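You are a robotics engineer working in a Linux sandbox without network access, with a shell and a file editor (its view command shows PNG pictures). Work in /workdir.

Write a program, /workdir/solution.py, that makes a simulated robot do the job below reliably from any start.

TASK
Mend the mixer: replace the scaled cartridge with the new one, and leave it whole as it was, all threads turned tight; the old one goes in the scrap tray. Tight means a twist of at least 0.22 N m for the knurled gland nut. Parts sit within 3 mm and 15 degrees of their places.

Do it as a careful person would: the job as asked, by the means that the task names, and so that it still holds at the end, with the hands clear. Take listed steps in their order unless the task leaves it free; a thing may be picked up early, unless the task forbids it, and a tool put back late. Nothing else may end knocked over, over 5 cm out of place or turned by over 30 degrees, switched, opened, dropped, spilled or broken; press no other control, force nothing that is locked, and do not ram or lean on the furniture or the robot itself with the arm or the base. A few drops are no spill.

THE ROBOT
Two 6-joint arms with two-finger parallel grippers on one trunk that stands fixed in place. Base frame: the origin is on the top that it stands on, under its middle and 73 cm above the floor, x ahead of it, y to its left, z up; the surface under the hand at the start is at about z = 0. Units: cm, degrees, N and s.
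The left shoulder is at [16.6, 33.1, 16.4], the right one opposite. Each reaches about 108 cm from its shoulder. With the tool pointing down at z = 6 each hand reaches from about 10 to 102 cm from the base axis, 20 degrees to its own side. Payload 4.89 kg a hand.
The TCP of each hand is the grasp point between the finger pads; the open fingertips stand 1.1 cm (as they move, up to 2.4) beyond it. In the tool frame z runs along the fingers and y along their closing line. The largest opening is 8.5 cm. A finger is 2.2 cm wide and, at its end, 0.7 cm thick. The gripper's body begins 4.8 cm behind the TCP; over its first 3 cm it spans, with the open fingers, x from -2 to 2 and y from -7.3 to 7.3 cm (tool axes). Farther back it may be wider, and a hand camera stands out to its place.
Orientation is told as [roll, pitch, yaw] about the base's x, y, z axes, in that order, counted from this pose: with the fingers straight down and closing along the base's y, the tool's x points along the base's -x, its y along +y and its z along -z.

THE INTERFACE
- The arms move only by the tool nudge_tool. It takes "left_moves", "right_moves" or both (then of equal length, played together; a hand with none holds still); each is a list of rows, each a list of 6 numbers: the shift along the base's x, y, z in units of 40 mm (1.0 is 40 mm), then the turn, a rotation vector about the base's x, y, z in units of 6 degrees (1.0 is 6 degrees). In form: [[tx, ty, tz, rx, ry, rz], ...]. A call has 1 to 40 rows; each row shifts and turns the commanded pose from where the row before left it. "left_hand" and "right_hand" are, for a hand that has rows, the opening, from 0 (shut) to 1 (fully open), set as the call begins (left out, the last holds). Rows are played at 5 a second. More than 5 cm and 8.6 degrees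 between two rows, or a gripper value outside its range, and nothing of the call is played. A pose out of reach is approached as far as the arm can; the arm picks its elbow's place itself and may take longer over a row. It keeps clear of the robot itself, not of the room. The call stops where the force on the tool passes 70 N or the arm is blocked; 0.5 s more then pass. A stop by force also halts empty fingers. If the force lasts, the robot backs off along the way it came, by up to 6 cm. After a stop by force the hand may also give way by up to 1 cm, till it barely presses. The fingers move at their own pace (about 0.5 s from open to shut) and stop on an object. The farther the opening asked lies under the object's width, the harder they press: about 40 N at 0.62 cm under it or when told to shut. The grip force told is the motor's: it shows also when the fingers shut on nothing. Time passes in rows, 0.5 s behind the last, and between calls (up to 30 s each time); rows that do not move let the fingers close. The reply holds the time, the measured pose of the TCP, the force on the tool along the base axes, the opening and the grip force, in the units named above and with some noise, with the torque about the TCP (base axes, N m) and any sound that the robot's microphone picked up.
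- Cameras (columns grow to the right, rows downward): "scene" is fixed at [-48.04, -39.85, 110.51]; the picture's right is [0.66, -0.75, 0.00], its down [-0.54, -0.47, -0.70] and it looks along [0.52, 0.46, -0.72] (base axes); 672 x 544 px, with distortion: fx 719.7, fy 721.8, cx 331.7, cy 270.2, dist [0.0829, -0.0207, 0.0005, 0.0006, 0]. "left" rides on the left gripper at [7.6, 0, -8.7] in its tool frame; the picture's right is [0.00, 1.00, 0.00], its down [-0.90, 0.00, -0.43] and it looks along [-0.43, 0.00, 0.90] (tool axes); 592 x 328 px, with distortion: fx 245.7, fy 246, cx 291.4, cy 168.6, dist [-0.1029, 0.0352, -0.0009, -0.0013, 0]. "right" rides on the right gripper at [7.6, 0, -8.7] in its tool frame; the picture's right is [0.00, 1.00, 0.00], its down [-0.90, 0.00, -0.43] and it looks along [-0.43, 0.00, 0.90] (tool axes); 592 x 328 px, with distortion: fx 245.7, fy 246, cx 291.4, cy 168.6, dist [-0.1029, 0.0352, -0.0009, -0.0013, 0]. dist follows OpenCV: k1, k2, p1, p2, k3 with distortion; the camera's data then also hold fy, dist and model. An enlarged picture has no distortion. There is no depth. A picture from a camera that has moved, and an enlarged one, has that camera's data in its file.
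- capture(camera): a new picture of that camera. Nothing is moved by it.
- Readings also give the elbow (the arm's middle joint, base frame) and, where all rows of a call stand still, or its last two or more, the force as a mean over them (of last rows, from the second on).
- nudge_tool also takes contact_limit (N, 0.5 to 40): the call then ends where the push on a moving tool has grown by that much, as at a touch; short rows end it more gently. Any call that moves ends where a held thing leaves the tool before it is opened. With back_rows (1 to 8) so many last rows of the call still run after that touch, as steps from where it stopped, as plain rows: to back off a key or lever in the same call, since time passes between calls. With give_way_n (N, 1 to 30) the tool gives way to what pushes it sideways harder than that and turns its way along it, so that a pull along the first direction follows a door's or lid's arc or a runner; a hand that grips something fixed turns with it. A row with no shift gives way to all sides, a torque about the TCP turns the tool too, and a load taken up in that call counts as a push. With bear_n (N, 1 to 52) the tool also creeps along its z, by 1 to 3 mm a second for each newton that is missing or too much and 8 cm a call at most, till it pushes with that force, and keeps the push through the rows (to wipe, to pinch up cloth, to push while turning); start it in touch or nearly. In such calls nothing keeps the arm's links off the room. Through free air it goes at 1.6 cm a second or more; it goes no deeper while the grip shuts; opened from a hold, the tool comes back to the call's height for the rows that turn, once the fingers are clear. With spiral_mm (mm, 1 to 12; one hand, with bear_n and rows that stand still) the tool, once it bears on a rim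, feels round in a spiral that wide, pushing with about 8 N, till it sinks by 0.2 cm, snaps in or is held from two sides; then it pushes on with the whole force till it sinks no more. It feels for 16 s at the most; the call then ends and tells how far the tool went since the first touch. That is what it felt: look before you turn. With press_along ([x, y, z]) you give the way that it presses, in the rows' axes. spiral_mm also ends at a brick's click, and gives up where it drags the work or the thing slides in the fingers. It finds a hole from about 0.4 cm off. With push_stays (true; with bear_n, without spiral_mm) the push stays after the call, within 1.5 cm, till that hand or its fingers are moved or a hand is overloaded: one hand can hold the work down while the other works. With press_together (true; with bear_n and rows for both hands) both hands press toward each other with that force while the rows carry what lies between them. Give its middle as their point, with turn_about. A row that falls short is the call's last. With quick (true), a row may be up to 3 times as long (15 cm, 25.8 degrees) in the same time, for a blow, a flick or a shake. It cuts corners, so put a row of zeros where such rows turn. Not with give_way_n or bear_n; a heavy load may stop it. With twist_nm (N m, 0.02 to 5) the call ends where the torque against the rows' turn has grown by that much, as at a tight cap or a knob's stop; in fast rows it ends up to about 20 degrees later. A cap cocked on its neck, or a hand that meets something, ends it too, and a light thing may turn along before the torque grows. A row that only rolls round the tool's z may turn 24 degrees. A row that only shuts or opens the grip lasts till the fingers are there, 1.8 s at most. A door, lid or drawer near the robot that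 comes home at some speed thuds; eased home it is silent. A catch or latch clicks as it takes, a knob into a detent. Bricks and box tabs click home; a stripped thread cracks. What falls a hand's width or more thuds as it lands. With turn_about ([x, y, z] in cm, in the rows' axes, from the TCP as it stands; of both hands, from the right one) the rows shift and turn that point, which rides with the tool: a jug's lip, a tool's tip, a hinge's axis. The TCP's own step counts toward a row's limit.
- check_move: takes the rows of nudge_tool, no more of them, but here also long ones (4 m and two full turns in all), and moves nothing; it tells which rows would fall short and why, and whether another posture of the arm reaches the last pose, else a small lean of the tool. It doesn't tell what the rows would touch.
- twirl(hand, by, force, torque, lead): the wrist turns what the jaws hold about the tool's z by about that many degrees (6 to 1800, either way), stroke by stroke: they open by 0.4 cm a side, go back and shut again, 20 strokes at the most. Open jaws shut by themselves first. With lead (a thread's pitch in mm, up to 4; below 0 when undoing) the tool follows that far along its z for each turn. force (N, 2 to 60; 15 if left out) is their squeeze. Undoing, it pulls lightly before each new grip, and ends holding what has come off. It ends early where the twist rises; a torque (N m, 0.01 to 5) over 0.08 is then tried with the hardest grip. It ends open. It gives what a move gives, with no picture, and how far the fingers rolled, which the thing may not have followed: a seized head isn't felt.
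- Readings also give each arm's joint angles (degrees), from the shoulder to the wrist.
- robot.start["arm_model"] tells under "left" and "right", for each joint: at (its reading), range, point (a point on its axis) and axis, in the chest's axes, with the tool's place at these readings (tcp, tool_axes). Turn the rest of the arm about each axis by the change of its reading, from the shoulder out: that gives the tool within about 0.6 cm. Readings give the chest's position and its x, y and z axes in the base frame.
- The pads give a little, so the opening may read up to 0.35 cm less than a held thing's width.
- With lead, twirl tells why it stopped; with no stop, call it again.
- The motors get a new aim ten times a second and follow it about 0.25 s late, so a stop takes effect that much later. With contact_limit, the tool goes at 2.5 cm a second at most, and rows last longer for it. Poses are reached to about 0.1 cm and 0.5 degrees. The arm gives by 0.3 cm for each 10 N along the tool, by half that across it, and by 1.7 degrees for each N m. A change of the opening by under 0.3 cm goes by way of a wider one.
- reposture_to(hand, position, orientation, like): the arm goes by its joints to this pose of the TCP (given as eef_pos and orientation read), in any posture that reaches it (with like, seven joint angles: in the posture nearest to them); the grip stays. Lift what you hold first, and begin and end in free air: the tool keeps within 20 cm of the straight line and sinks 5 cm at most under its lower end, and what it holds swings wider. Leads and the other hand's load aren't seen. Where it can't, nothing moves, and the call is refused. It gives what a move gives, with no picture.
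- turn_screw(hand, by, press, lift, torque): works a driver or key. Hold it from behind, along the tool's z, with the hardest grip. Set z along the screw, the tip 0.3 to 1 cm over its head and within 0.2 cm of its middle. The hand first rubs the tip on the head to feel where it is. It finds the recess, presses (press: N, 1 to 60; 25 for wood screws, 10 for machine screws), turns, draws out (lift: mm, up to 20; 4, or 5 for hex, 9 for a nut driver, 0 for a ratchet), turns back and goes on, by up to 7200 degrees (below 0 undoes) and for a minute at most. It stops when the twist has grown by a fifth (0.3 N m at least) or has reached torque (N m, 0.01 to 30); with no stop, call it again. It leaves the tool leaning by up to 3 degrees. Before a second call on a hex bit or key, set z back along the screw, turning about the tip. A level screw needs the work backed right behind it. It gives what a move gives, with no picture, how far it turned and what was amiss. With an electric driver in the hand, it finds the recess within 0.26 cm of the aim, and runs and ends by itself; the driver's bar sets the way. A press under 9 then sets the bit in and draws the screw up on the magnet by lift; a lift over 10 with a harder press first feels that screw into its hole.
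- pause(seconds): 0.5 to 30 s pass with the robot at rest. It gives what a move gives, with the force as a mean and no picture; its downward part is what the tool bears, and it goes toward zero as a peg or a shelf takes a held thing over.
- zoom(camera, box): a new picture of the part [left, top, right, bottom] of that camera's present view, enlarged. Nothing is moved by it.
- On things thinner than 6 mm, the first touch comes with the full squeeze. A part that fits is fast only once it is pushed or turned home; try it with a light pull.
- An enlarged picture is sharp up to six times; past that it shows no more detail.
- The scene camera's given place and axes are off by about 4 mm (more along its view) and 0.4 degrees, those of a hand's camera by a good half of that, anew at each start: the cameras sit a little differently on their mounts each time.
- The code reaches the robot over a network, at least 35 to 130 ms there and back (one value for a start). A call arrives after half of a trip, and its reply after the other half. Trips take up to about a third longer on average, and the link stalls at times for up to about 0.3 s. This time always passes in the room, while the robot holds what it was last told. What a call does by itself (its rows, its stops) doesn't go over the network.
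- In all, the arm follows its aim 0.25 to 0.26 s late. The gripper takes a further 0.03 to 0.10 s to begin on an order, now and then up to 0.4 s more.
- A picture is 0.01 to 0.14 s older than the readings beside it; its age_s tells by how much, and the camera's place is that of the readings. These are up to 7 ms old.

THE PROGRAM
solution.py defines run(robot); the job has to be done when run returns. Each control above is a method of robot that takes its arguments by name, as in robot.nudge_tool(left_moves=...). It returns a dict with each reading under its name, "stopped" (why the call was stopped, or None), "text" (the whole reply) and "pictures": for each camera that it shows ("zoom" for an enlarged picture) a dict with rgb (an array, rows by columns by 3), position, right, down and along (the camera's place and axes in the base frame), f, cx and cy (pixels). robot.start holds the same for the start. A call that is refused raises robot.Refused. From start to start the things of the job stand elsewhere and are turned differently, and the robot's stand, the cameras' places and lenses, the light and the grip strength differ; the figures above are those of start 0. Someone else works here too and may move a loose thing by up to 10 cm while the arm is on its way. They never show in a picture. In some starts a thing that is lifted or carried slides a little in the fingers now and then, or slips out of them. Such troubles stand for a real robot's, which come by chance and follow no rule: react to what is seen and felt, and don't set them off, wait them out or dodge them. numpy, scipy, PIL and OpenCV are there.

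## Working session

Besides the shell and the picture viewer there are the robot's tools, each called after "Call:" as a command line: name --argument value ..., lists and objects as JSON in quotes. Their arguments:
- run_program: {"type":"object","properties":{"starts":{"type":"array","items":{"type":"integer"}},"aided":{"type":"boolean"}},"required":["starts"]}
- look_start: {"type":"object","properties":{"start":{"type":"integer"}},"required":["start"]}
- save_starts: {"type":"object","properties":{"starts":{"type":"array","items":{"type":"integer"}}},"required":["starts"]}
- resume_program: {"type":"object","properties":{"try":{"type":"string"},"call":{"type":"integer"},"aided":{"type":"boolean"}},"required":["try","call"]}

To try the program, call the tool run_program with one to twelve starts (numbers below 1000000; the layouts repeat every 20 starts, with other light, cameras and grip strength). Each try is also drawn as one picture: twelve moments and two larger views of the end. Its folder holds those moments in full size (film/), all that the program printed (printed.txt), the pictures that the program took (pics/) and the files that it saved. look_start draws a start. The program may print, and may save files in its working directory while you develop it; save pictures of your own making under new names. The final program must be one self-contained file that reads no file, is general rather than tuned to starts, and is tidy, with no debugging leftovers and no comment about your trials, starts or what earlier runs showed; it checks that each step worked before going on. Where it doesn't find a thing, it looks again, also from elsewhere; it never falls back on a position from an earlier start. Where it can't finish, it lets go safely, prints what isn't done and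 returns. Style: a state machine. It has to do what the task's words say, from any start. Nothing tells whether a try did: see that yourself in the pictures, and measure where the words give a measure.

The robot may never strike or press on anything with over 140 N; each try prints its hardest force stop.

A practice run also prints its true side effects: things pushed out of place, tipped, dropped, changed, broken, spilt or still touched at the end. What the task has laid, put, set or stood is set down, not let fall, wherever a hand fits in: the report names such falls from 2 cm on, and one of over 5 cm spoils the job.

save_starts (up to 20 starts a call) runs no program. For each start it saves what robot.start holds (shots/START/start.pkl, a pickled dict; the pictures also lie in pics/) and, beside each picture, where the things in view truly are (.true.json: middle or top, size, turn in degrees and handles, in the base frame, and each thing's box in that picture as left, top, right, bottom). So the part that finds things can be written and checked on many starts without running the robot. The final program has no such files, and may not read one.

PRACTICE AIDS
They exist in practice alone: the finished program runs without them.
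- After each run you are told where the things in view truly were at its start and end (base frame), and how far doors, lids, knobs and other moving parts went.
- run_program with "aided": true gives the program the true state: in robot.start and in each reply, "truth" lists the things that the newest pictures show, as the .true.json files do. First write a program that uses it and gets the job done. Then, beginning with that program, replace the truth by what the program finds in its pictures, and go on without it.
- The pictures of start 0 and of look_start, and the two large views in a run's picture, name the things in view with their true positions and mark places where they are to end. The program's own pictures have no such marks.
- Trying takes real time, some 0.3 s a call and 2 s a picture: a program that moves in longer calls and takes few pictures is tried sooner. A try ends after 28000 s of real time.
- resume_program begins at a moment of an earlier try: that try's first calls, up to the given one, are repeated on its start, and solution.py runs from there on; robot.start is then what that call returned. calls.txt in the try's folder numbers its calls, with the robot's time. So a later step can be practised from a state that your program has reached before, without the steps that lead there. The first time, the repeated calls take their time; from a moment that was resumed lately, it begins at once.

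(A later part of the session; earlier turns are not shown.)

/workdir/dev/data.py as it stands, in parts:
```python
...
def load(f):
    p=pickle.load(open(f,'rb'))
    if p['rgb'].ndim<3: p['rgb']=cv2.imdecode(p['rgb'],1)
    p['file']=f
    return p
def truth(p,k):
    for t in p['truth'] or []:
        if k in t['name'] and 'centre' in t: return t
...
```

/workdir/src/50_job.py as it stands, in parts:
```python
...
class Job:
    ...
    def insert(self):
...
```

```bash
cd /workdir; grep -l "left the tool" runs/*/log.txt runs/*/printed.txt runs/*/calls.txt 2>/dev/null; for f in $(grep -l "left the tool" runs/*/log.txt); do echo == $f; grep -B9 "left the tool" $f | cut -c1-170; done; cat dev/slides.py; grep -h FORCED runs/023*/log.txt | wc -l;  grep FORCED runs/023*/log.txt | cut -c10-
```

```text
runs/017_start15/log.txt
runs/019_start7/log.txt
runs/022_start4/log.txt
runs/023_start50/log.txt
== runs/017_start15/log.txt
(1.7) 278 zoom table_lever {'camera': 'right', 'box': [183, 103, 399, 223]}
(1.1) 279 nudge {'right_moves': 2, 'right_hand': 0.54} t=387.5 p=[23.9, 18.01, 5.43] o=[0.0, 0.1, 0.2] F=[0.3, -1.0, -0.2] T=[-0.04, 0.0, -0.03] w=4.64 gf=0.0 
(3.0) 280 nudge {'contact_limit': 6, 'right_moves': 10} t=390.5 p=[23.9, 18.09, 2.16] o=[0.1, 0.1, 0.2] F=[-0.9, -0.3, 0.6] T=[-0.02, -0.01, 0.01] w=4.64 gf=0.0 stopped i
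(1.4) 281 nudge {'right_moves': 1, 'right_hand': 0.0} t=391.5 p=[23.92, 18.09, 2.4] o=[0.0, 0.1, 0.1] F=[-0.3, 1.9, 5.2] T=[-0.01, 0.03, -0.04] w=2.56 gf=35.0 
(1.9) 282 zoom gripped_lever {'camera': 'right', 'box': [158, 149, 424, 296]}
## gripped lever rel [1.92 0.01 1.3 ] yaw -90 tilt 1 w 2.56 gf 35.0
(2.9) 283 nudge {'right_moves': 6} t=393.5 p=[23.9, 17.92, 16.34] o=[0.0, 0.1, 0.1] F=[-0.4, -0.1, -0.2] T=[0.04, 0.01, -0.01] w=2.56 gf=0.0 
(1.7) 284 zoom lifted_lever {'camera': 'right', 'box': [158, 149, 424, 296]}
## lifted lever rel [-2.33  1.38 13.74] yaw -171 tilt 120 w 2.56 gf 0.0
(1.3) 285 nudge {'right_moves': 11} t=394.7 p=[24.03, 17.32, 16.23] o=[0.0, 0.1, 4.0] F=[-0.4, 0.3, 0.1] T=[0.01, 0.01, -0.01] w=0.0 gf=27.8 stopped in row 2 (right hand)
== runs/019_start7/log.txt
124 nudge {moves: 6, twist_nm: 1.2} t=164.3 p=[34.0, 19.99, 8.75] o=[0.1, 0.5, -75.8] F=[-1.3, 1.8, 0.2] T=-0.03 w=4.05 gf=29.3 
125 nudge {moves: 15, twist_nm: 1.2} t=167.9 p=[34.02, 19.99, 8.79] o=[0.0, 0.2, -145.5] F=[-0.9, -0.6, 0.3] T=0.02 w=4.05 gf=29.6 
126 nudge {moves: 8, contact_limit: 6} t=170.1 p=[34.08, 20.06, 9.55] o=[0.0, 0.2, -145.7] F=[-0.1, -0.1, -0.3] T=0.01 w=4.13 gf=0.7 
## LIFT nut-tab 1 t 170.1
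127 nudge {moves: 5} t=171.7 p=[34.02, 19.97, 11.04] o=[0.0, 0.2, -145.7] F=[-0.5, -0.7, -1.2] T=0.0 w=4.09 gf=30.2 
128 nudge {moves: 4} t=173.0 p=[34.14, 19.92, 15.98] o=[0.0, 0.2, -145.7] F=[-0.5, -0.2, -1.7] T=0.0 w=4.09 gf=30.2 
129 zoom lift_nut-tab
##    find_in_hand nut 0.71 foot [34.13 19.9  12.37] tilt 0 yaw -146 | err [0.04 0.   0.06] tilt 0 dyaw 0 (0.2s)
## SET_DOWN nut-tab 1 t 173.0
131 nudge {moves: 18} t=176.1 p=[27.93, 15.98, 15.97] o=[-0.3, 0.4, 152.2] F=[0.2, -0.5, 0.3] T=-0.02 w=0.0 gf=20.2 stopped in row 11 (right hand): the held thing left th
== runs/022_start4/log.txt
397 nudge {moves: 5, hand: 0.79} t=499.4 p=[37.38, 29.5, 7.25] o=[0.1, -0.1, 0.5] F=[0.2, -0.4, 0.3] T=-0.02 w=6.7 gf=0.0 
398 zoom approach_dome-mix
##    refit dome 0.83 foot [37.32 29.44  0.  ] tilt 0 yaw 0 | err [0.02 0.04 0.05] tilt 0 dyaw 0 (0.2s)
## GRIP dome-mix 1 t 499.4
399 nudge {moves: 1, hand: 0.79} t=500.4 p=[37.38, 29.5, 7.27] o=[0.2, -0.1, 0.5] F=[0.1, -0.1, 0.2] T=-0.03 w=6.7 gf=0.0 
400 nudge {moves: 13, contact_limit: 6} t=503.6 p=[37.35, 29.46, 3.51] o=[0.2, -0.1, 0.5] F=[0.0, 0.6, 0.0] T=0.02 w=6.7 gf=0.1 
401 nudge {moves: 1, hand: 0.0} t=505.2 p=[37.35, 29.46, 3.51] o=[0.1, -0.2, 0.5] F=[0.8, 0.1, 0.4] T=-0.01 w=4.81 gf=39.6 
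## LIFT dome-mix 1 t 505.2
402 nudge {moves: 5} t=506.8 p=[37.35, 29.51, 5.05] o=[0.2, -0.2, 0.5] F=[0.4, 0.2, -0.2] T=0.02 w=4.81 gf=39.7 
403 nudge {moves: 8} t=508.7 p=[37.41, 29.46, 12.38] o=[0.2, -0.2, 0.5] F=[-0.5, -0.5, -0.5] T=-0.02 w=0.02 gf=32.3 stopped in row 7 (right hand): the held thing left the
--
415 nudge {moves: 5, hand: 0.79} t=521.5 p=[37.28, 30.52, 7.27] o=[0.0, 0.0, 0.1] F=[-0.2, 0.1, -0.9] T=0.01 w=6.73 gf=0.0 
416 zoom approach_dome-mix
##    refit dome 0.83 foot [37.27 30.47  0.  ] tilt 0 yaw 0 | err [ 0.07 -0.03  0.05] tilt 0 dyaw 0 (0.1s)
## GRIP dome-mix 2 t 521.5
417 nudge {moves: 1, hand: 0.79} t=522.5 p=[37.28, 30.51, 7.29] o=[0.0, 0.0, 0.1] F=[0.6, -1.5, 0.2] T=0.01 w=6.73 gf=0.0 
418 nudge {moves: 13, contact_limit: 6} t=525.7 p=[37.35, 30.49, 3.43] o=[0.0, 0.1, 0.1] F=[-0.2, 0.2, -1.0] T=-0.02 w=6.73 gf=0.2 
419 nudge {moves: 1, hand: 0.0} t=527.2 p=[37.34, 30.49, 3.44] o=[0.0, 0.0, 0.1] F=[0.0, -0.4, 0.4] T=-0.01 w=4.81 gf=39.6 
## LIFT dome-mix 2 t 527.2
420 nudge {moves: 5} t=528.7 p=[37.27, 30.52, 4.91] o=[0.0, 0.1, 0.1] F=[0.5, -0.3, -0.6] T=-0.01 w=4.81 gf=39.6 
421 nudge {moves: 8} t=531.6 p=[37.3, 30.5, 15.92] o=[0.1, 0.0, 0.1] F=[0.4, 0.0, 0.4] T=-0.01 w=0.01 gf=30.3 stopped in row 8 (right hand): the held thing left the tool;
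== runs/023_start50/log.txt
153 nudge {moves: 4} t=214.0 p=[24.04, 14.94, 16.05] o=[0.0, 0.0, 0.1] F=[-0.8, -0.2, 0.5] T=-0.02 w=2.87 gf=27.1 
154 zoom lift_ring-tab
##    find_in_hand ring 0.59 foot [23.97 14.95 13.65] tilt 0 yaw -0 | err [-0.03  0.05 -0.07] tilt 0 dyaw -0 (0.2s)
## SET_DOWN ring-tab 1 t 214.0
156 nudge {moves: 7} t=216.6 p=[24.01, 15.07, 31.97] o=[0.0, 0.0, 0.1] F=[-0.9, -0.4, -0.4] T=-0.02 w=2.87 gf=26.3 
157 nudge {moves: 9} t=219.0 p=[42.92, -10.9, 31.99] o=[0.1, 0.0, 0.1] F=[-0.3, -0.7, 0.7] T=0.01 w=2.87 gf=27.3 
158 nudge {moves: 7} t=221.1 p=[42.94, -11.01, 16.02] o=[0.0, 0.0, 0.1] F=[-0.3, 0.6, 0.4] T=0.02 w=0.02 gf=20.3 heard: thud
159 capture set_down_ring-tab
## SET_DOWN ring-tab 2 t 221.1
161 nudge {moves: 5} t=222.2 p=[42.94, -11.01, 16.05] o=[0.0, 0.0, 0.1] F=[-0.1, -0.5, 0.4] T=0.01 w=0.02 gf=20.7 stopped in row 1 (right hand): the held thing left the t
import re,sys,glob,numpy as np
for f in sorted(glob.glob(sys.argv[1]+'/out.txt')):
    prev=None
    for l in open(f):
        m=re.match(r'\[(\d+)\] (\w+) (\w+) rel \[(.*)\] yaw (\S+) tilt (\S+) w (\S+) gf (\S+)',l)
        if not m: continue
        rel=np.array(m[4].split(),float); cur=(m[3],rel,float(m[5]),float(m[6]),float(m[7]),m[2])
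        if prev and m[2] not in('gripped','screw') and (np.abs(rel-prev[1]).max()>.2 or abs(cur[3]-prev[3])>2 or abs((cur[2]-prev[2]+180)%360-180)>2 or abs(cur[4]-prev[4])>.2): print(f[5:16],m[1],m[3],prev[5],prev[1:5],'->',m[2],cur[1:5])
        prev=cur
31
start41/log.txt:## FORCED DROP lever [23.29 25.05  4.58] set_down_lever-tab
start42/log.txt:## FORCED DROP lever [33.08  4.96 15.98] set_down_lever-tab
start42/log.txt:## FORCED DROP nut [35.62 15.76 16.04] set_down_nut-tab
start42/log.txt:## FORCED DROP ring [41.08  1.02  5.83] set_down_ring-tab
start42/log.txt:## FORCED DROP scaled [19.06  4.48 15.07] set_down_scaled-tra
start42/log.txt:## FORCED DROP ring [35.23 16.45 16.06] insert_ring-mix
start43/log.txt:## FORCED DROP dome [25.63  7.41 15.96] set_down_dome-tab
start45/log.txt:## FORCED DROP dome [20.94 13.05  3.43] set_down_dome-tab
start45/log.txt:## FORCED DROP new [22.01 -6.42 16.1 ] lift_new-mix
start45/log.txt:## FORCED DROP ring [34.07  4.97 13.53] insert_ring-mix
start48/log.txt:## FORCED DROP new [29.04 11.11 16.05] insert_new-mix
start48/log.txt:## FORCED DROP lever [29.07 19.89 14.  ] insert_lever-mix
start50/log.txt:## FORCED DROP dome [ 33.03 -10.91   5.6 ] set_down_dome-tab
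start50/log.txt:## FORCED DROP nut [32.94  2.91 32.07] set_down_nut-tab
start50/log.txt:## FORCED DROP scaled [ 18.89 -10.54  13.79] set_down_scaled-tra
start50/log.txt:## FORCED DROP new [23.87 14.71 14.75] insert_new-mix
start52/log.txt:## FORCED DROP new [36.03 15.46 16.05] insert_new-mix
start54/log.txt:## FORCED DROP ring [29.01 34.92  3.8 ] set_down_ring-tab
start54/log.txt:## FORCED DROP scaled [21.09 -6.42 20.26] set_down_scaled-tra
start54/log.txt:## FORCED DROP nut [29.03 10.   13.66] insert_nut-mix
start54/log.txt:## FORCED DROP lever [28.99 10.01 14.46] insert_lever-mix
start55/log.txt:## FORCED DROP lever [23.18 18.98  2.91] set_down_lever-tab
start55/log.txt:## FORCED DROP nut [24.07  4.98 16.01] lift_nut-tab
start55/log.txt:## FORCED DROP scaled [27.17 -5.55 18.36] set_down_scaled-tra
start57/log.txt:## FORCED DROP ring [40.87 30.88  4.39] set_down_ring-tab
start57/log.txt:## FORCED DROP scaled [34.19 -8.97  6.8 ] set_down_scaled-tra
start57/log.txt:## FORCED DROP nut [25.17 -1.41 15.78] insert_nut-mix
start59/log.txt:## FORCED DROP dome [33.01 34.94  3.35] set_down_dome-tab
start59/log.txt:## FORCED DROP scaled [31.38 -8.52 13.71] set_down_scaled-tra
start59/log.txt:## FORCED DROP new [39.18  8.3  16.04] insert_new-mix
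start59/log.txt:## FORCED DROP ring [34.08 20.1  12.57] insert_ring-mix
```

```bash
cd /workdir; ls runs/023_start41 | sed -n 1,40p | tr '\n' ' '; C=3 W=592 H=328 python3 dev/data.py '023_start41/06[6-8]*' '023_start47/08[3-6]*' '023_start45/25[3-9]*' '023_start52/20[2-3]*' '023_start55/21[1-2]*' '023_start42/36[0-9]*'; awk '/SET_DOWN dome/{p=1} p' runs/023_start47/log.txt | head -5 | cut -c1-200;  grep -B12 -A30 'RECOVER' runs/023_start47/log.txt | cut -c1-180
```

```text
011_survey_new-tab.pkl 014_survey_new-tab.pkl 017_survey_new-tab.pkl 020_survey_new-tab.pkl 023_survey_new-tab.pkl 026_measure_new-tab.pkl 029_measure_new-tab.pkl 033_measure_new-tab.pkl 037_measure_new-tab.pkl 040_measure_new-tab.pkl 043_search_new-tab.pkl 044_search_new-tab.pkl 047_approach_lever-tab.pkl 049_approach_lever-tab.pkl 055_lift_lever-tab.pkl 058_set_down_lever-tab.pkl 059_set_down_lever-tab.pkl 067_search_lever-tab.pkl 068_search_lever-tab.pkl 071_search_lever-tab.pkl 072_search_lever-tab.pkl 073_search_lever-tab.pkl 076_search_lever-tab.pkl 077_search_lever-tab.pkl 078_search_lever-tab.pkl 082_approach_lever-tab.pkl 086_search_lever-tab.pkl 087_search_lever-tab.pkl 088_search_lever-tab.pkl 091_search_lever-tab.pkl 092_search_lever-tab.pkl 095_search_lever-tab.pkl 096_search_lever-tab.pkl 097_search_lever-tab.pkl 101_approach_lever-tab.pkl 105_search_lever-tab.pkl 106_search_lever-tab.pkl 109_search_lever-tab.pkl 110_search_lever-tab.pkl 113_search_lever-tab.pkl 70 zoom approach_dome-tab
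##    find_on_mixer dome 0.69 foot [33.98 19.99  5.02] tilt 0 yaw 0 | err [-0.01 -0.    0.07] tilt 0 dyaw 0 (0.1s)
71 nudge {moves: 5, hand: 0.79} t=83.7 p=[33.94, 19.98, 12.25] o=[-0.1, 0.3, 0.0] F=[-0.2, 0.8, -0.3] T=-0.01 w=6.69 gf=0.0 
72 zoom approach_dome-tab
##    find_on_mixer dome 0.66 foot [33.99 19.99  5.05] tilt 0 yaw 0 | err [-0.01 -0.    0.1 ] tilt 0 dyaw 0 (0.1s)
## GRIP dome-tab 1 t 83.7
73 nudge {moves: 1, hand: 0.79} t=84.7 p=[33.99, 20.07, 12.24] o=[-0.1, 0.3, 0.0] F=[0.2, 0.2, -0.7] T=0.05 w=6.69 gf=0.0 
74 nudge {moves: 13, contact_limit: 6} t=87.8 p=[34.03, 20.01, 8.52] o=[-0.1, 0.3, 0.0] F=[-0.4, 0.6, -0.2] T=0.02 w=6.69 gf=0.1 
75 nudge {moves: 1, hand: 0.0} t=89.3 p=[34.03, 19.99, 8.55] o=[-0.1, 0.2, 0.0] F=[0.3, -0.7, 0.2] T=0.02 w=4.72 gf=35.9 
## LIFT dome-tab 1 t 89.3
76 nudge {moves: 5} t=90.8 p=[34.03, 20.02, 10.12] o=[-0.1, 0.2, 0.0] F=[0.3, 0.4, -0.5] T=-0.01 w=4.72 gf=36.1 heard: pop
77 nudge {moves: 4} t=92.2 p=[34.12, 19.96, 15.97] o=[-0.1, 0.2, 0.0] F=[-0.7, -0.6, -0.1] T=0.0 w=4.32 gf=3.5 
## RECOVER dome-tab 1 t 92.2
78 nudge {moves: 1, hand: 0.79} t=93.4 p=[34.12, 19.97, 15.97] o=[-0.1, 0.2, 0.0] F=[-0.1, -0.5, 0.6] T=0.03 w=6.74 gf=0.1 
79 nudge {moves: 1} t=94.1 p=[34.12, 19.97, 15.97] o=[-0.1, 0.2, 0.0] F=[0.5, 0.0, 0.5] T=-0.02 w=6.74 gf=0.1 
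80 pause {seconds: 2} t=96.7 p=[34.12, 19.97, 15.97] o=[-0.1, 0.2, 0.0] F=[0.1, 0.4, -0.5] T=0.02 w=6.74 gf=0.0 
## SEARCH dome-tab 1 t 96.7
82 nudge {moves: 3, hand: 1.0} t=97.9 p=[34.09, 19.76, 23.91] o=[0.0, 0.2, 0.0] F=[-0.4, -0.1, -0.2] T=0.01 w=8.53 gf=0.1 
83 capture search_dome-tab
84 zoom search_dome-tab
##    find_resting dome 0.26 foot [36.8  16.61  0.8 ] tilt 0 yaw 0 | err [ 2.7  -1.89 -6.65] tilt 39 dyaw 0 (1.6s)
85 zoom search_dome-tab
##    find_resting dome 0.28 foot [38.32 15.39  2.39] tilt 90 yaw 131 | err [ 2.66 -1.93 -7.01] tilt 39 dyaw 0 (1.7s)
86 zoom search_dome-tab
##    find_on_mixer dome 0.23 foot [33.98 19.99  5.43] tilt 0 yaw 0 | err [-0.12  1.49 -2.02] tilt 39 dyaw 0 (0.1s)
88 nudge {moves: 22, hand: 1.0} t=106.8 p=[34.04, 19.93, 23.99] o=[0.2, 0.3, 150.1] F=[0.5, -0.4, 0.1] T=-0.03 w=8.53 gf=0.0 
89 capture search_dome-tab
90 zoom search_dome-tab
##    find_resting dome 0.00 None (1.4s)
91 zoom search_dome-tab
##    find_resting dome 0.45 foot [32.53 13.46  3.19] tilt 90 yaw 101 | err [-1.54 -3.09 -6.21] tilt 39 dyaw -0 (1.8s)
92 zoom search_dome-tab
##    find_resting dome 0.63 foot [39.16 15.67  3.19] tilt 90 yaw 180 | err [ 3.11 -2.83 -6.21] tilt 39 dyaw -0 (1.6s)
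93 zoom search_dome-tab
##    find_on_mixer dome 0.18 foot [33.99 19.99  4.81] tilt 0 yaw 0 | err [-0.11  1.49 -2.64] tilt 39 dyaw 0 (0.1s)
## APPROACH dome-tab 2 t 106.8
## SEARCH dome-tab 2 t 106.8
95 nudge {moves: 6, hand: 1.0} t=113.8 p=[39.19, 15.58, 24.0] o=[-0.1, -0.1, -170.1] F=[0.1, -1.3, -0.1] T=0.01 w=8.53 gf=0.0 
96 capture search_dome-tab
97 zoom search_dome-tab
##    find_resting dome 0.41 foot [36.98 13.62  3.19] tilt 90 yaw 90 | err [ 2.89 -2.93 -6.21] tilt 39 dyaw -0 (1.2s)
98 zoom search_dome-tab
##    find_resting dome 0.00 None (1.5s)
```

View /workdir/pics/a.png

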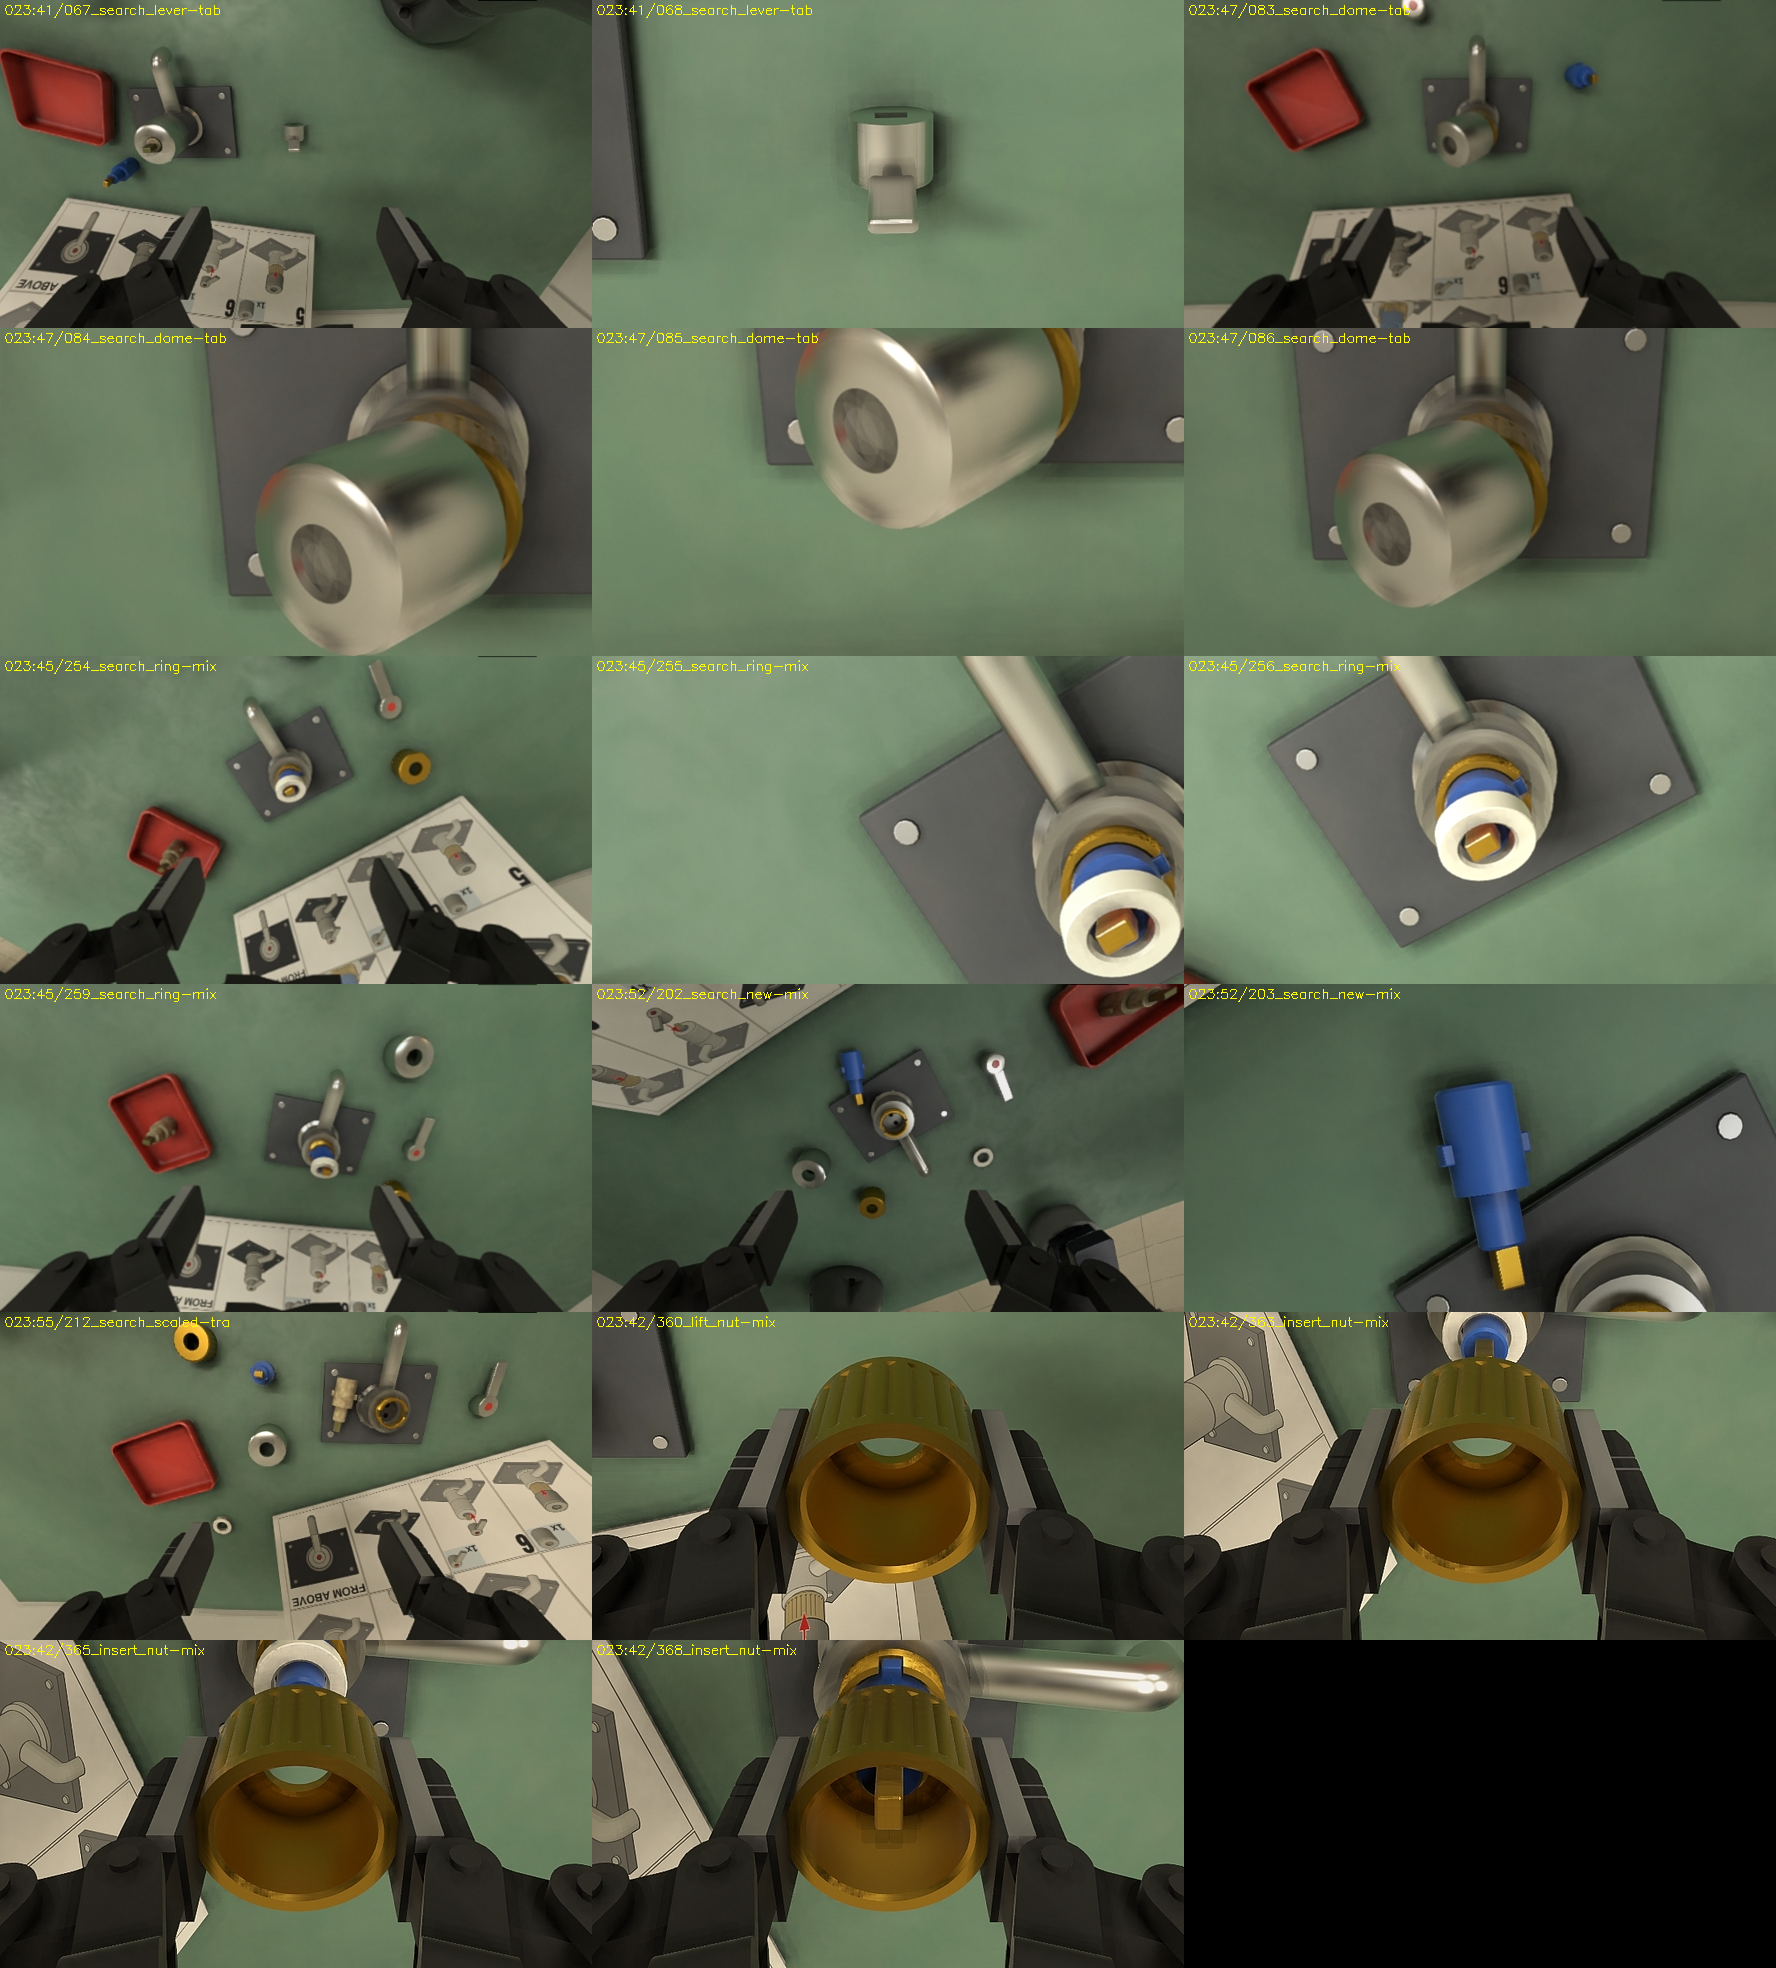

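```bash
cd /workdir; grep -A14 'SEARCH nut-tab 1' runs/023_start42/log.txt | cut -c1-170; grep 'refit nut\|hand nut' runs/023_start42/log.txt | head -8| cut -c1-170; echo; awk '/SEARCH new-mix 3/{p=1} /SEARCH new-mix 5/{exit} p' runs/023_start50/log.txt | cut -c1-190; echo; awk '/APPROACH lever-mix 2/{p=1} /SEARCH lever-mix 2/{exit} p' runs/023_start48/log.txt | cut -c1-200 | sort | uniq -c | head -20; python3 - <<'E'
import sys; sys.path.insert(0,'dev')
from data import *
last=None
for f in sorted(glob.glob('runs/023_start50/*.pkl')):
    p=load(f); t=truth(p,'leaflet')
    if t:
        c=(tuple(t['centre']),t['yaw'])
        if c!=last: print(f,c); last=c
E
grep -h 'find_on_mixer' runs/02[0-3]*/log.txt | awk '{k=$3; v=$4; n[k]++; a[k]=a[k]" "v} END{for(k in n) print k,a[k]}' | while read k r; do echo $k $(echo $r | tr ' ' '\n' | sort -n | tr '\n' ' '); done | cut -c1-420
```

```text
## SEARCH nut-tab 1 t 244.3
187 nudge {moves: 2, hand: 1.0} t=245.8 p=[35.56, 15.6, 24.14] o=[0.1, 0.2, 165.7] F=[0.7, -0.3, 0.3] T=-0.01 w=8.51 gf=0.1 
188 capture search_nut-tab
189 zoom search_nut-tab
##    find_resting nut 0.54 foot [36.49 11.1   2.99] tilt 180 yaw 180 | err [-0.11 -0.4  -0.5 ] tilt 165 dyaw 0 (1.5s)
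191 nudge {moves: 30, hand: 1.0} t=254.3 p=[35.58, 15.72, 24.03] o=[0.1, -0.1, -44.5] F=[0.1, -0.5, -0.5] T=0.02 w=8.51 gf=0.0 
192 capture search_nut-tab
193 zoom search_nut-tab
##    find_resting nut 0.48 foot [36.76 11.62  2.99] tilt 180 yaw 180 | err [ 0.16  0.12 -0.5 ] tilt 165 dyaw 0 (1.6s)
195 nudge {moves: 10, hand: 1.0} t=259.0 p=[33.81, -18.11, 37.99] o=[0.4, 0.2, 0.0] F=[0.3, -0.1, 0.3] T=-0.02 w=8.51 gf=0.0 
196 capture search_nut-tab
197 zoom search_nut-tab
##    find_resting nut 0.50 foot [36.57 11.3   2.99] tilt 180 yaw 180 | err [-0.03 -0.2  -0.5 ] tilt 165 dyaw 0 (1.7s)
199 nudge {moves: 26, hand: 1.0} t=266.9 p=[30.07, -18.05, 38.02] o=[0.4, 0.2, -179.8] F=[1.0, 0.6, -0.2] T=-0.03 w=8.51 gf=0.0 
200 capture search_nut-tab
##    find_in_hand nut 0.73 foot [33.92 19.98 13.27] tilt 0 yaw -145 | err [ 0.03 -0.02  0.07] tilt 0 dyaw -0 (0.1s)
##    refit nut 0.51 foot [36.83 11.53  0.  ] tilt 0 yaw 0 | err [ 0.23  0.03 -0.5 ] tilt 165 dyaw 0 (0.2s)
##    refit nut 0.49 foot [36.78 11.54  0.  ] tilt 0 yaw 0 | err [ 0.18  0.04 -0.5 ] tilt 165 dyaw 0 (0.2s)
##    find_in_hand nut 0.26 foot [36.7  11.49 13.25] tilt 0 yaw -0 | err [-0.1  -0.01 -0.35] tilt 165 dyaw 0 (0.1s)
##    find_in_hand nut 0.34 foot [29.77 38.99 12.59] tilt 5 yaw -90 | err [ 0.74  0.   -1.02] tilt 165 dyaw 0 (0.1s)
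##    refit nut 0.50 foot [28.7  39.05 -0.68] tilt 0 yaw -90 | err [ 0.2   0.06 -0.68] tilt 180 dyaw 0 (0.2s)
##    refit nut 0.50 foot [28.74 38.95 -0.68] tilt 0 yaw -90 | err [ 0.25 -0.04 -0.68] tilt 180 dyaw 0 (0.1s)
##    refit nut 0.48 foot [28.86 38.97 -0.68] tilt 0 yaw -90 | err [ 0.36 -0.02 -0.68] tilt 180 dyaw 0 (0.1s)

## SEARCH new-mix 3 t 356.0
273 nudge {moves: 3} t=357.4 p=[27.37, -19.03, 16.06] o=[0.0, 1.8, -0.3] F=[0.2, -0.8, 0.4] T=0.01 w=3.67 gf=0.1 
274 nudge {moves: 12, hand: 1.0} t=360.4 p=[32.23, -19.04, 24.1] o=[0.0, 0.1, 79.9] F=[-0.1, 0.2, -0.1] T=-0.02 w=8.51 gf=0.0 
275 capture search_new-mix
276 zoom search_new-mix
##    find_resting new 0.72 foot [ 32.02 -17.82   1.4 ] tilt 92 yaw -86 | err [ 0.03  0.04 -0.04] tilt 90 dyaw -87 (2.2s)
## APPROACH new-mix 4 t 360.4
   check right hand would fall short: row 6 (row 6: the arm would meet the robot's body; short by 4.8 cm and 0.0 degrees; no clear posture reaches the last pose from her
   check right hand would fall short: row 6 (row 6: the arm would meet the robot's body; short by 4.7 cm and 0.0 degrees; no clear posture reaches the last pose from her
   check right hand would fall short: row 7 (row 7: the arm would meet the robot's body; short by 4.8 cm and 0.0 degrees; no clear posture reaches the last pose from her
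   check right hand would fall short: row 7 (row 7: the arm would meet the robot's body; short by 4.9 cm and 0.0 degrees; no clear posture reaches the last pose from her
   check right hand would fall short: row 9 (row 9: the arm would meet the robot's body; short by 5.0 cm and 0.0 degrees; no clear posture reaches the last pose from her
283 nudge {moves: 12, hand: 1.0} t=366.7 p=[27.4, -17.89, 16.05] o=[0.1, 0.1, 0.9] F=[-0.2, -0.2, 0.5] T=0.01 w=8.51 gf=0.0 
284 nudge {moves: 3} t=367.9 p=[27.41, -17.95, 9.67] o=[0.1, 0.1, 1.0] F=[-0.1, 0.2, 0.0] T=0.03 w=8.51 gf=0.0 
285 zoom approach_new-mix
##    refit new 0.65 foot [ 31.98 -17.8    1.16] tilt 88 yaw -91 | err [-0.02  0.03 -0.04] tilt 90 dyaw 88 (0.2s)
286 nudge {moves: 5, hand: 0.42} t=369.8 p=[27.28, -17.96, 6.03] o=[0.1, 0.1, 1.1] F=[0.1, 0.8, 0.8] T=-0.01 w=3.65 gf=0.1 
287 zoom approach_new-mix
##    refit new 0.66 foot [ 31.95 -17.8    1.17] tilt 88 yaw -91 | err [-0.05  0.03 -0.04] tilt 90 dyaw 88 (0.1s)
## GRIP new-mix 4 t 369.8
288 nudge {moves: 1, hand: 0.42} t=370.9 p=[27.29, -17.96, 6.05] o=[0.2, 0.1, 1.5] F=[-0.1, 0.0, 0.2] T=0.01 w=3.65 gf=0.0 
289 nudge {moves: 12, contact_limit: 6} t=373.9 p=[27.34, -17.88, 2.64] o=[0.1, 0.1, 1.5] F=[-0.2, -0.4, 0.3] T=0.01 w=3.65 gf=0.0 
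290 nudge {moves: 1, hand: 0.0} t=374.9 p=[27.34, -17.88, 2.66] o=[0.2, 0.0, 1.5] F=[-1.0, 0.5, 0.8] T=0.02 w=1.58 gf=27.3 
## LIFT new-mix 4 t 374.9
291 nudge {moves: 5} t=376.6 p=[27.33, -17.94, 4.06] o=[0.1, 0.1, 1.5] F=[0.6, 0.6, -0.3] T=0.03 w=1.58 gf=26.7 
292 nudge {moves: 8} t=378.8 p=[27.27, -17.91, 15.98] o=[0.1, 0.1, 1.5] F=[-0.4, 0.4, 0.0] T=0.0 w=1.54 gf=26.7 
293 zoom lift_new-mix
##    find_in_hand new 0.45 foot [ 32.11 -17.83  14.37] tilt 90 yaw -90 | err [ 0.11  0.04 -0.22] tilt 90 dyaw -90 (0.1s)
## SET_DOWN new-mix 3 t 378.8
295 nudge {moves: 1} t=380.0 p=[27.36, -18.95, 15.97] o=[0.2, 1.5, 1.0] F=[-0.4, 0.2, -0.1] T=0.0 w=1.54 gf=26.6 
296 capture set_down_new-mix
297 zoom set_down_new-mix
##    find_in_hand new 0.52 foot [ 32.16 -18.91  14.25] tilt 89 yaw -92 | err [ 0.16 -0.02 -0.17] tilt 89 dyaw 87 (0.1s)
298 nudge {moves: 8} t=382.6 p=[27.46, -18.97, 5.03] o=[0.1, 1.5, 1.0] F=[0.1, 0.1, -0.6] T=-0.01 w=1.54 gf=26.9 
299 nudge {moves: 5, contact_limit: 5} t=384.3 p=[27.44, -19.0, 3.51] o=[0.1, 1.5, 1.0] F=[0.3, -0.2, 0.0] T=-0.04 w=1.54 gf=27.0 
300 nudge {moves: 18, contact_limit: 4} t=386.8 p=[27.42, -18.99, 2.7] o=[0.1, 1.4, 1.0] F=[-0.3, -0.7, 1.0] T=-0.02 w=1.54 gf=26.7 stopped in row 10 (right hand): CONTACT
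## RELEASE new-mix 3 t 386.8
301 nudge {moves: 1, hand: 0.42} t=387.8 p=[27.41, -18.99, 2.69] o=[0.1, 1.4, 1.0] F=[-1.0, 0.2, -0.3] T=0.0 w=3.65 gf=0.1 
302 nudge {moves: 4} t=389.3 p=[27.48, -18.93, 8.72] o=[-0.1, 1.6, 1.0] F=[0.3, 0.7, 0.0] T=-0.01 w=3.65 gf=0.1 
## CHECK new-mix 3 t 389.3
## SEARCH new-mix 4 t 389.3
304 nudge {moves: 3} t=390.6 p=[27.39, -19.01, 16.18] o=[-0.1, 1.5, 1.0] F=[-0.1, -0.3, 0.5] T=-0.04 w=3.65 gf=0.0 
305 nudge {moves: 18, hand: 1.0} t=394.9 p=[32.32, -19.02, 23.96] o=[0.0, 0.2, 121.0] F=[-0.6, 0.7, 0.4] T=0.02 w=8.52 gf=0.1 
306 capture search_new-mix
307 zoom search_new-mix
##    find_resting new 0.78 foot [ 32.06 -19.03   1.37] tilt 92 yaw -87 | err [-0.04 -0.02  0.06] tilt 90 dyaw -87 (2.1s)
## APPROACH new-mix 5 t 394.9
   check right hand would fall short: row 8 (row 8: the arm would meet the robot's body; short by 6.6 cm and 0.0 degrees; no clear posture reaches the last pose from her
   check right hand would fall short: row 8 (row 8: the arm would meet the robot's body; short by 6.8 cm and 0.0 degrees; no clear posture reaches the last pose from her
   check right hand would fall short: row 9 (row 9: the arm would meet the robot's body; short by 6.6 cm and 0.0 degrees; no clear posture reaches the last pose from her
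   check right hand would fall short: row 9 (row 9: the arm would meet the robot's body; short by 6.6 cm and 0.0 degrees; no clear posture reaches the last pose from her
   check right hand would fall short: row 11 (row 11: the arm would meet the robot's body; short by 6.8 cm and 0.0 degrees; no clear posture reaches the last pose from h
314 nudge {moves: 18, hand: 1.0} t=402.2 p=[27.63, -19.06, 16.01] o=[-0.1, 0.4, -0.4] F=[0.3, -0.6, 0.2] T=-0.01 w=8.52 gf=0.0 
315 nudge {moves: 3} t=403.5 p=[27.71, -19.2, 9.56] o=[-0.1, 0.4, -0.2] F=[0.2, -0.4, -1.2] T=0.02 w=8.52 gf=0.0 
316 zoom approach_new-mix
##    refit new 0.67 foot [ 32.03 -18.99   1.14] tilt 88 yaw -93 | err [-0.07 -0.02  0.06] tilt 90 dyaw 87 (0.2s)
317 nudge {moves: 5, hand: 0.42} t=405.4 p=[27.58, -19.04, 6.02] o=[-0.1, 0.4, 0.3] F=[-0.6, 0.0, -0.7] T=-0.04 w=3.63 gf=0.1 
318 zoom approach_new-mix
##    refit new 0.66 foot [ 32.02 -18.98   1.17] tilt 88 yaw -92 | err [-0.08 -0.02  0.06] tilt 90 dyaw 88 (0.1s)
## GRIP new-mix 5 t 405.4
319 nudge {moves: 1, hand: 0.42} t=406.6 p=[27.43, -19.02, 6.01] o=[-0.1, 0.3, 0.7] F=[0.3, -0.2, -0.1] T=0.0 w=3.63 gf=0.0 
320 nudge {moves: 12, contact_limit: 6} t=409.6 p=[27.49, -18.97, 2.52] o=[-0.1, 0.4, 0.8] F=[0.1, -0.1, 0.2] T=0.0 w=3.63 gf=0.0 
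321 nudge {moves: 1, hand: 0.0} t=410.9 p=[27.49, -18.97, 2.53] o=[-0.1, 0.4, 0.8] F=[-1.6, -0.8, -0.5] T=0.0 w=1.57 gf=26.6 
## LIFT new-mix 5 t 410.9
322 nudge {moves: 5} t=412.5 p=[27.54, -18.98, 3.97] o=[-0.1, 0.4, 0.8] F=[-0.1, 0.1, -0.4] T=-0.01 w=1.57 gf=26.8 
323 nudge {moves: 9} t=414.9 p=[27.5, -19.09, 16.0] o=[-0.1, 0.4, 0.7] F=[0.5, 0.1, 0.2] T=0.03 w=1.57 gf=26.6 
324 zoom lift_new-mix
##    find_in_hand new 0.44 foot [ 32.04 -19.1   14.64] tilt 88 yaw -93 | err [-0.06  0.02  0.04] tilt 90 dyaw 87 (0.2s)
## SET_DOWN new-mix 4 t 414.9
326 nudge {moves: 1} t=416.1 p=[27.71, -19.04, 16.01] o=[-0.1, 0.4, 0.7] F=[0.2, 0.7, -0.4] T=0.0 w=1.57 gf=26.6 
327 capture set_down_new-mix
328 zoom set_down_new-mix
##    find_in_hand new 0.46 foot [ 32.25 -19.03  14.65] tilt 88 yaw -93 | err [-0.05 -0.02  0.04] tilt 90 dyaw 87 (0.2s)
329 nudge {moves: 8} t=418.9 p=[27.73, -18.95, 4.69] o=[-0.1, 0.3, 0.8] F=[-0.2, 0.4, -0.8] T=0.01 w=1.57 gf=27.0 
330 nudge {moves: 5, contact_limit: 5} t=420.5 p=[27.68, -19.0, 3.24] o=[-0.1, 0.4, 0.8] F=[0.4, 0.6, -0.4] T=-0.01 w=1.57 gf=27.3 
331 nudge {moves: 18, contact_limit: 4} t=422.6 p=[27.64, -19.03, 2.51] o=[-0.1, 0.4, 0.8] F=[1.2, 0.2, 0.5] T=0.03 w=1.57 gf=26.8 stopped in row 7 (right hand): CONTACT
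## RELEASE new-mix 4 t 422.6
332 nudge {moves: 1, hand: 0.42} t=423.6 p=[27.64, -19.03, 2.5] o=[-0.1, 0.4, 0.8] F=[-1.0, -0.6, 0.7] T=0.02 w=3.64 gf=0.0 
333 nudge {moves: 4} t=425.0 p=[27.64, -19.15, 8.47] o=[-0.1, 0.4, 0.7] F=[0.5, 0.3, -0.6] T=0.02 w=3.64 gf=0.1 
## CHECK new-mix 4 t 425.0

      2    check right hand would fall short: row 10, 11 (row 10: the arm would meet the other arm; short by 4.8 cm and 0.0 degrees; no clear posture reaches the last pose from 
      1    check right hand would fall short: row 11, 12 (row 11: the arm would meet the other arm; short by 4.7 cm and 0.0 degrees; no clear posture reaches the last pose from 
      1    check right hand would fall short: row 11, 12 (row 11: the arm would meet the other arm; short by 4.8 cm and 0.0 degrees; no clear posture reaches the last pose from 
      1    check right hand would fall short: row 12, 13 (row 12: the arm would meet the other arm; short by 4.8 cm and 0.0 degrees; no clear posture reaches the last pose from 
      1    check right hand would fall short: row 5 (row 5: the arm would meet the other arm; short by 7.0 cm and 0.0 degrees; no clear posture reaches the last pose from here; 
      1    check right hand would fall short: row 5 (row 5: the arm would meet the robot's body; short by 6.3 cm and 0.0 degrees; no clear posture reaches the last pose from her
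      4    check right hand would fall short: row 6 (row 6: the arm would meet the other arm; short by 7.0 cm and 0.0 degrees; no clear posture reaches the last pose from here; 
      1    check right hand would fall short: row 6 (row 6: the arm would meet the other arm; short by 7.1 cm and 0.0 degrees; no clear posture reaches the last pose from here; 
      3    check right hand would fall short: row 6 (row 6: the arm would meet the robot's body; short by 6.1 cm and 0.0 degrees; no clear posture reaches the last pose from her
      3    check right hand would fall short: row 7 (row 7: the arm would meet the other arm; short by 7.0 cm and 0.0 degrees; no clear posture reaches the last pose from here; 
      1    check right hand would fall short: row 7 (row 7: the arm would meet the robot's body; short by 6.1 cm and 0.0 degrees; no clear posture reaches the last pose from her
      1    check right hand would fall short: row 8 (row 8: the arm would meet the other arm; short by 6.9 cm and 0.0 degrees; no clear posture reaches the last pose from here; 
      1 ## APPROACH lever-mix 2 t 531.1
runs/023_start50/017_survey_new-tab.pkl ((40.5, 18.8, 13.3), -86.0)
runs/023_start50/146_approach_ring-tab.pkl ((41.2, 19.0, 13.3), -85.0)
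new 0.21 0.27 0.31 0.56 0.64 0.65 0.66 0.67 0.67 0.69 0.69 0.71 0.71 0.72 0.72 0.72 0.73 0.74
nut 0.72 0.72 0.72 0.73 0.73 0.73 0.74 0.74 0.74 0.74 0.75 0.75 0.75 0.76 0.76 0.76 0.76 0.76 0.76 0.76 0.76 0.76 0.76 0.77 0.77 0.77 0.77 0.77 0.77 0.78 0.78 0.78 0.78 0.78 0.79 0.79 0.79 0.79 0.79 0.79 0.79 0.80 0.80 0.80 0.80 0.81 0.81 0.81 0.81 0.81 0.81 0.81 0.82 0.82 0.82 0.83 0.85
ring 0.44 0.45 0.49 0.51 0.52 0.52 0.54 0.55 0.55 0.56 0.57 0.57 0.57 0.57 0.58 0.58 0.59 0.60 0.60 0.60 0.60 0.61 0.61 0.61 0.62 0.62 0.62 0.62 0.62 0.63 0.63 0.63 0.63 0.63 0.63 0.63 0.63 0.63 0.64 0.64 0.64 0.64 0.64 0.65 0.65 0.65 0.65 0.66 0.66 0.66 0.66 0.66 0.67 0.67 0.67 0.67 0.67 0.67 0.67 0.67 0.68 0.68 0.68 0.68 0.69 0.69 0.69 0.69
scaled 0.59 0.59 0.59 0.60 0.60 0.61 0.62 0.62 0.62 0.62 0.63 0.63 0.63 0.63 0.64 0.65 0.65 0.65 0.65 0.65 0.66 0.66 0.66 0.66 0.66 0.66 0.66 0.67 0.67 0.67 0.67 0.68 0.68 0.68 0.68 0.69 0.70 0.71
dome 0.18 0.23 0.59 0.60 0.60 0.61 0.61 0.61 0.62 0.62 0.62 0.63 0.63 0.63 0.64 0.64 0.64 0.64 0.64 0.64 0.65 0.65 0.65 0.65 0.66 0.66 0.66 0.66 0.66 0.66 0.66 0.67 0.67 0.67 0.68 0.68 0.68 0.68 0.68 0.69 0.69 0.69 0.69 0.69 0.69 0.69 0.69 0.70 0.70 0.70 0.71 0.71 0.71 0.72 0.72 0.72 0.72
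lever 0.23 0.23 0.24 0.25 0.29 0.57 0.58 0.64 0.65 0.66 0.66 0.68 0.69 0.69 0.69 0.69 0.69 0.70 0.70 0.70 0.71 0.71 0.71 0.71 0.71 0.71 0.71 0.72 0.72 0.72 0.72 0.72 0.72 0.72 0.73 0.73 0.73 0.73 0.73 0.73 0.73 0.73 0.74 0.74 0.74 0.74 0.75 0.75 0.75 0.75 0.75 0.75 0.75 0.76 0.76 0.76 0.76 0.77 0.77 0.77 0.77 0.78 0.79
```

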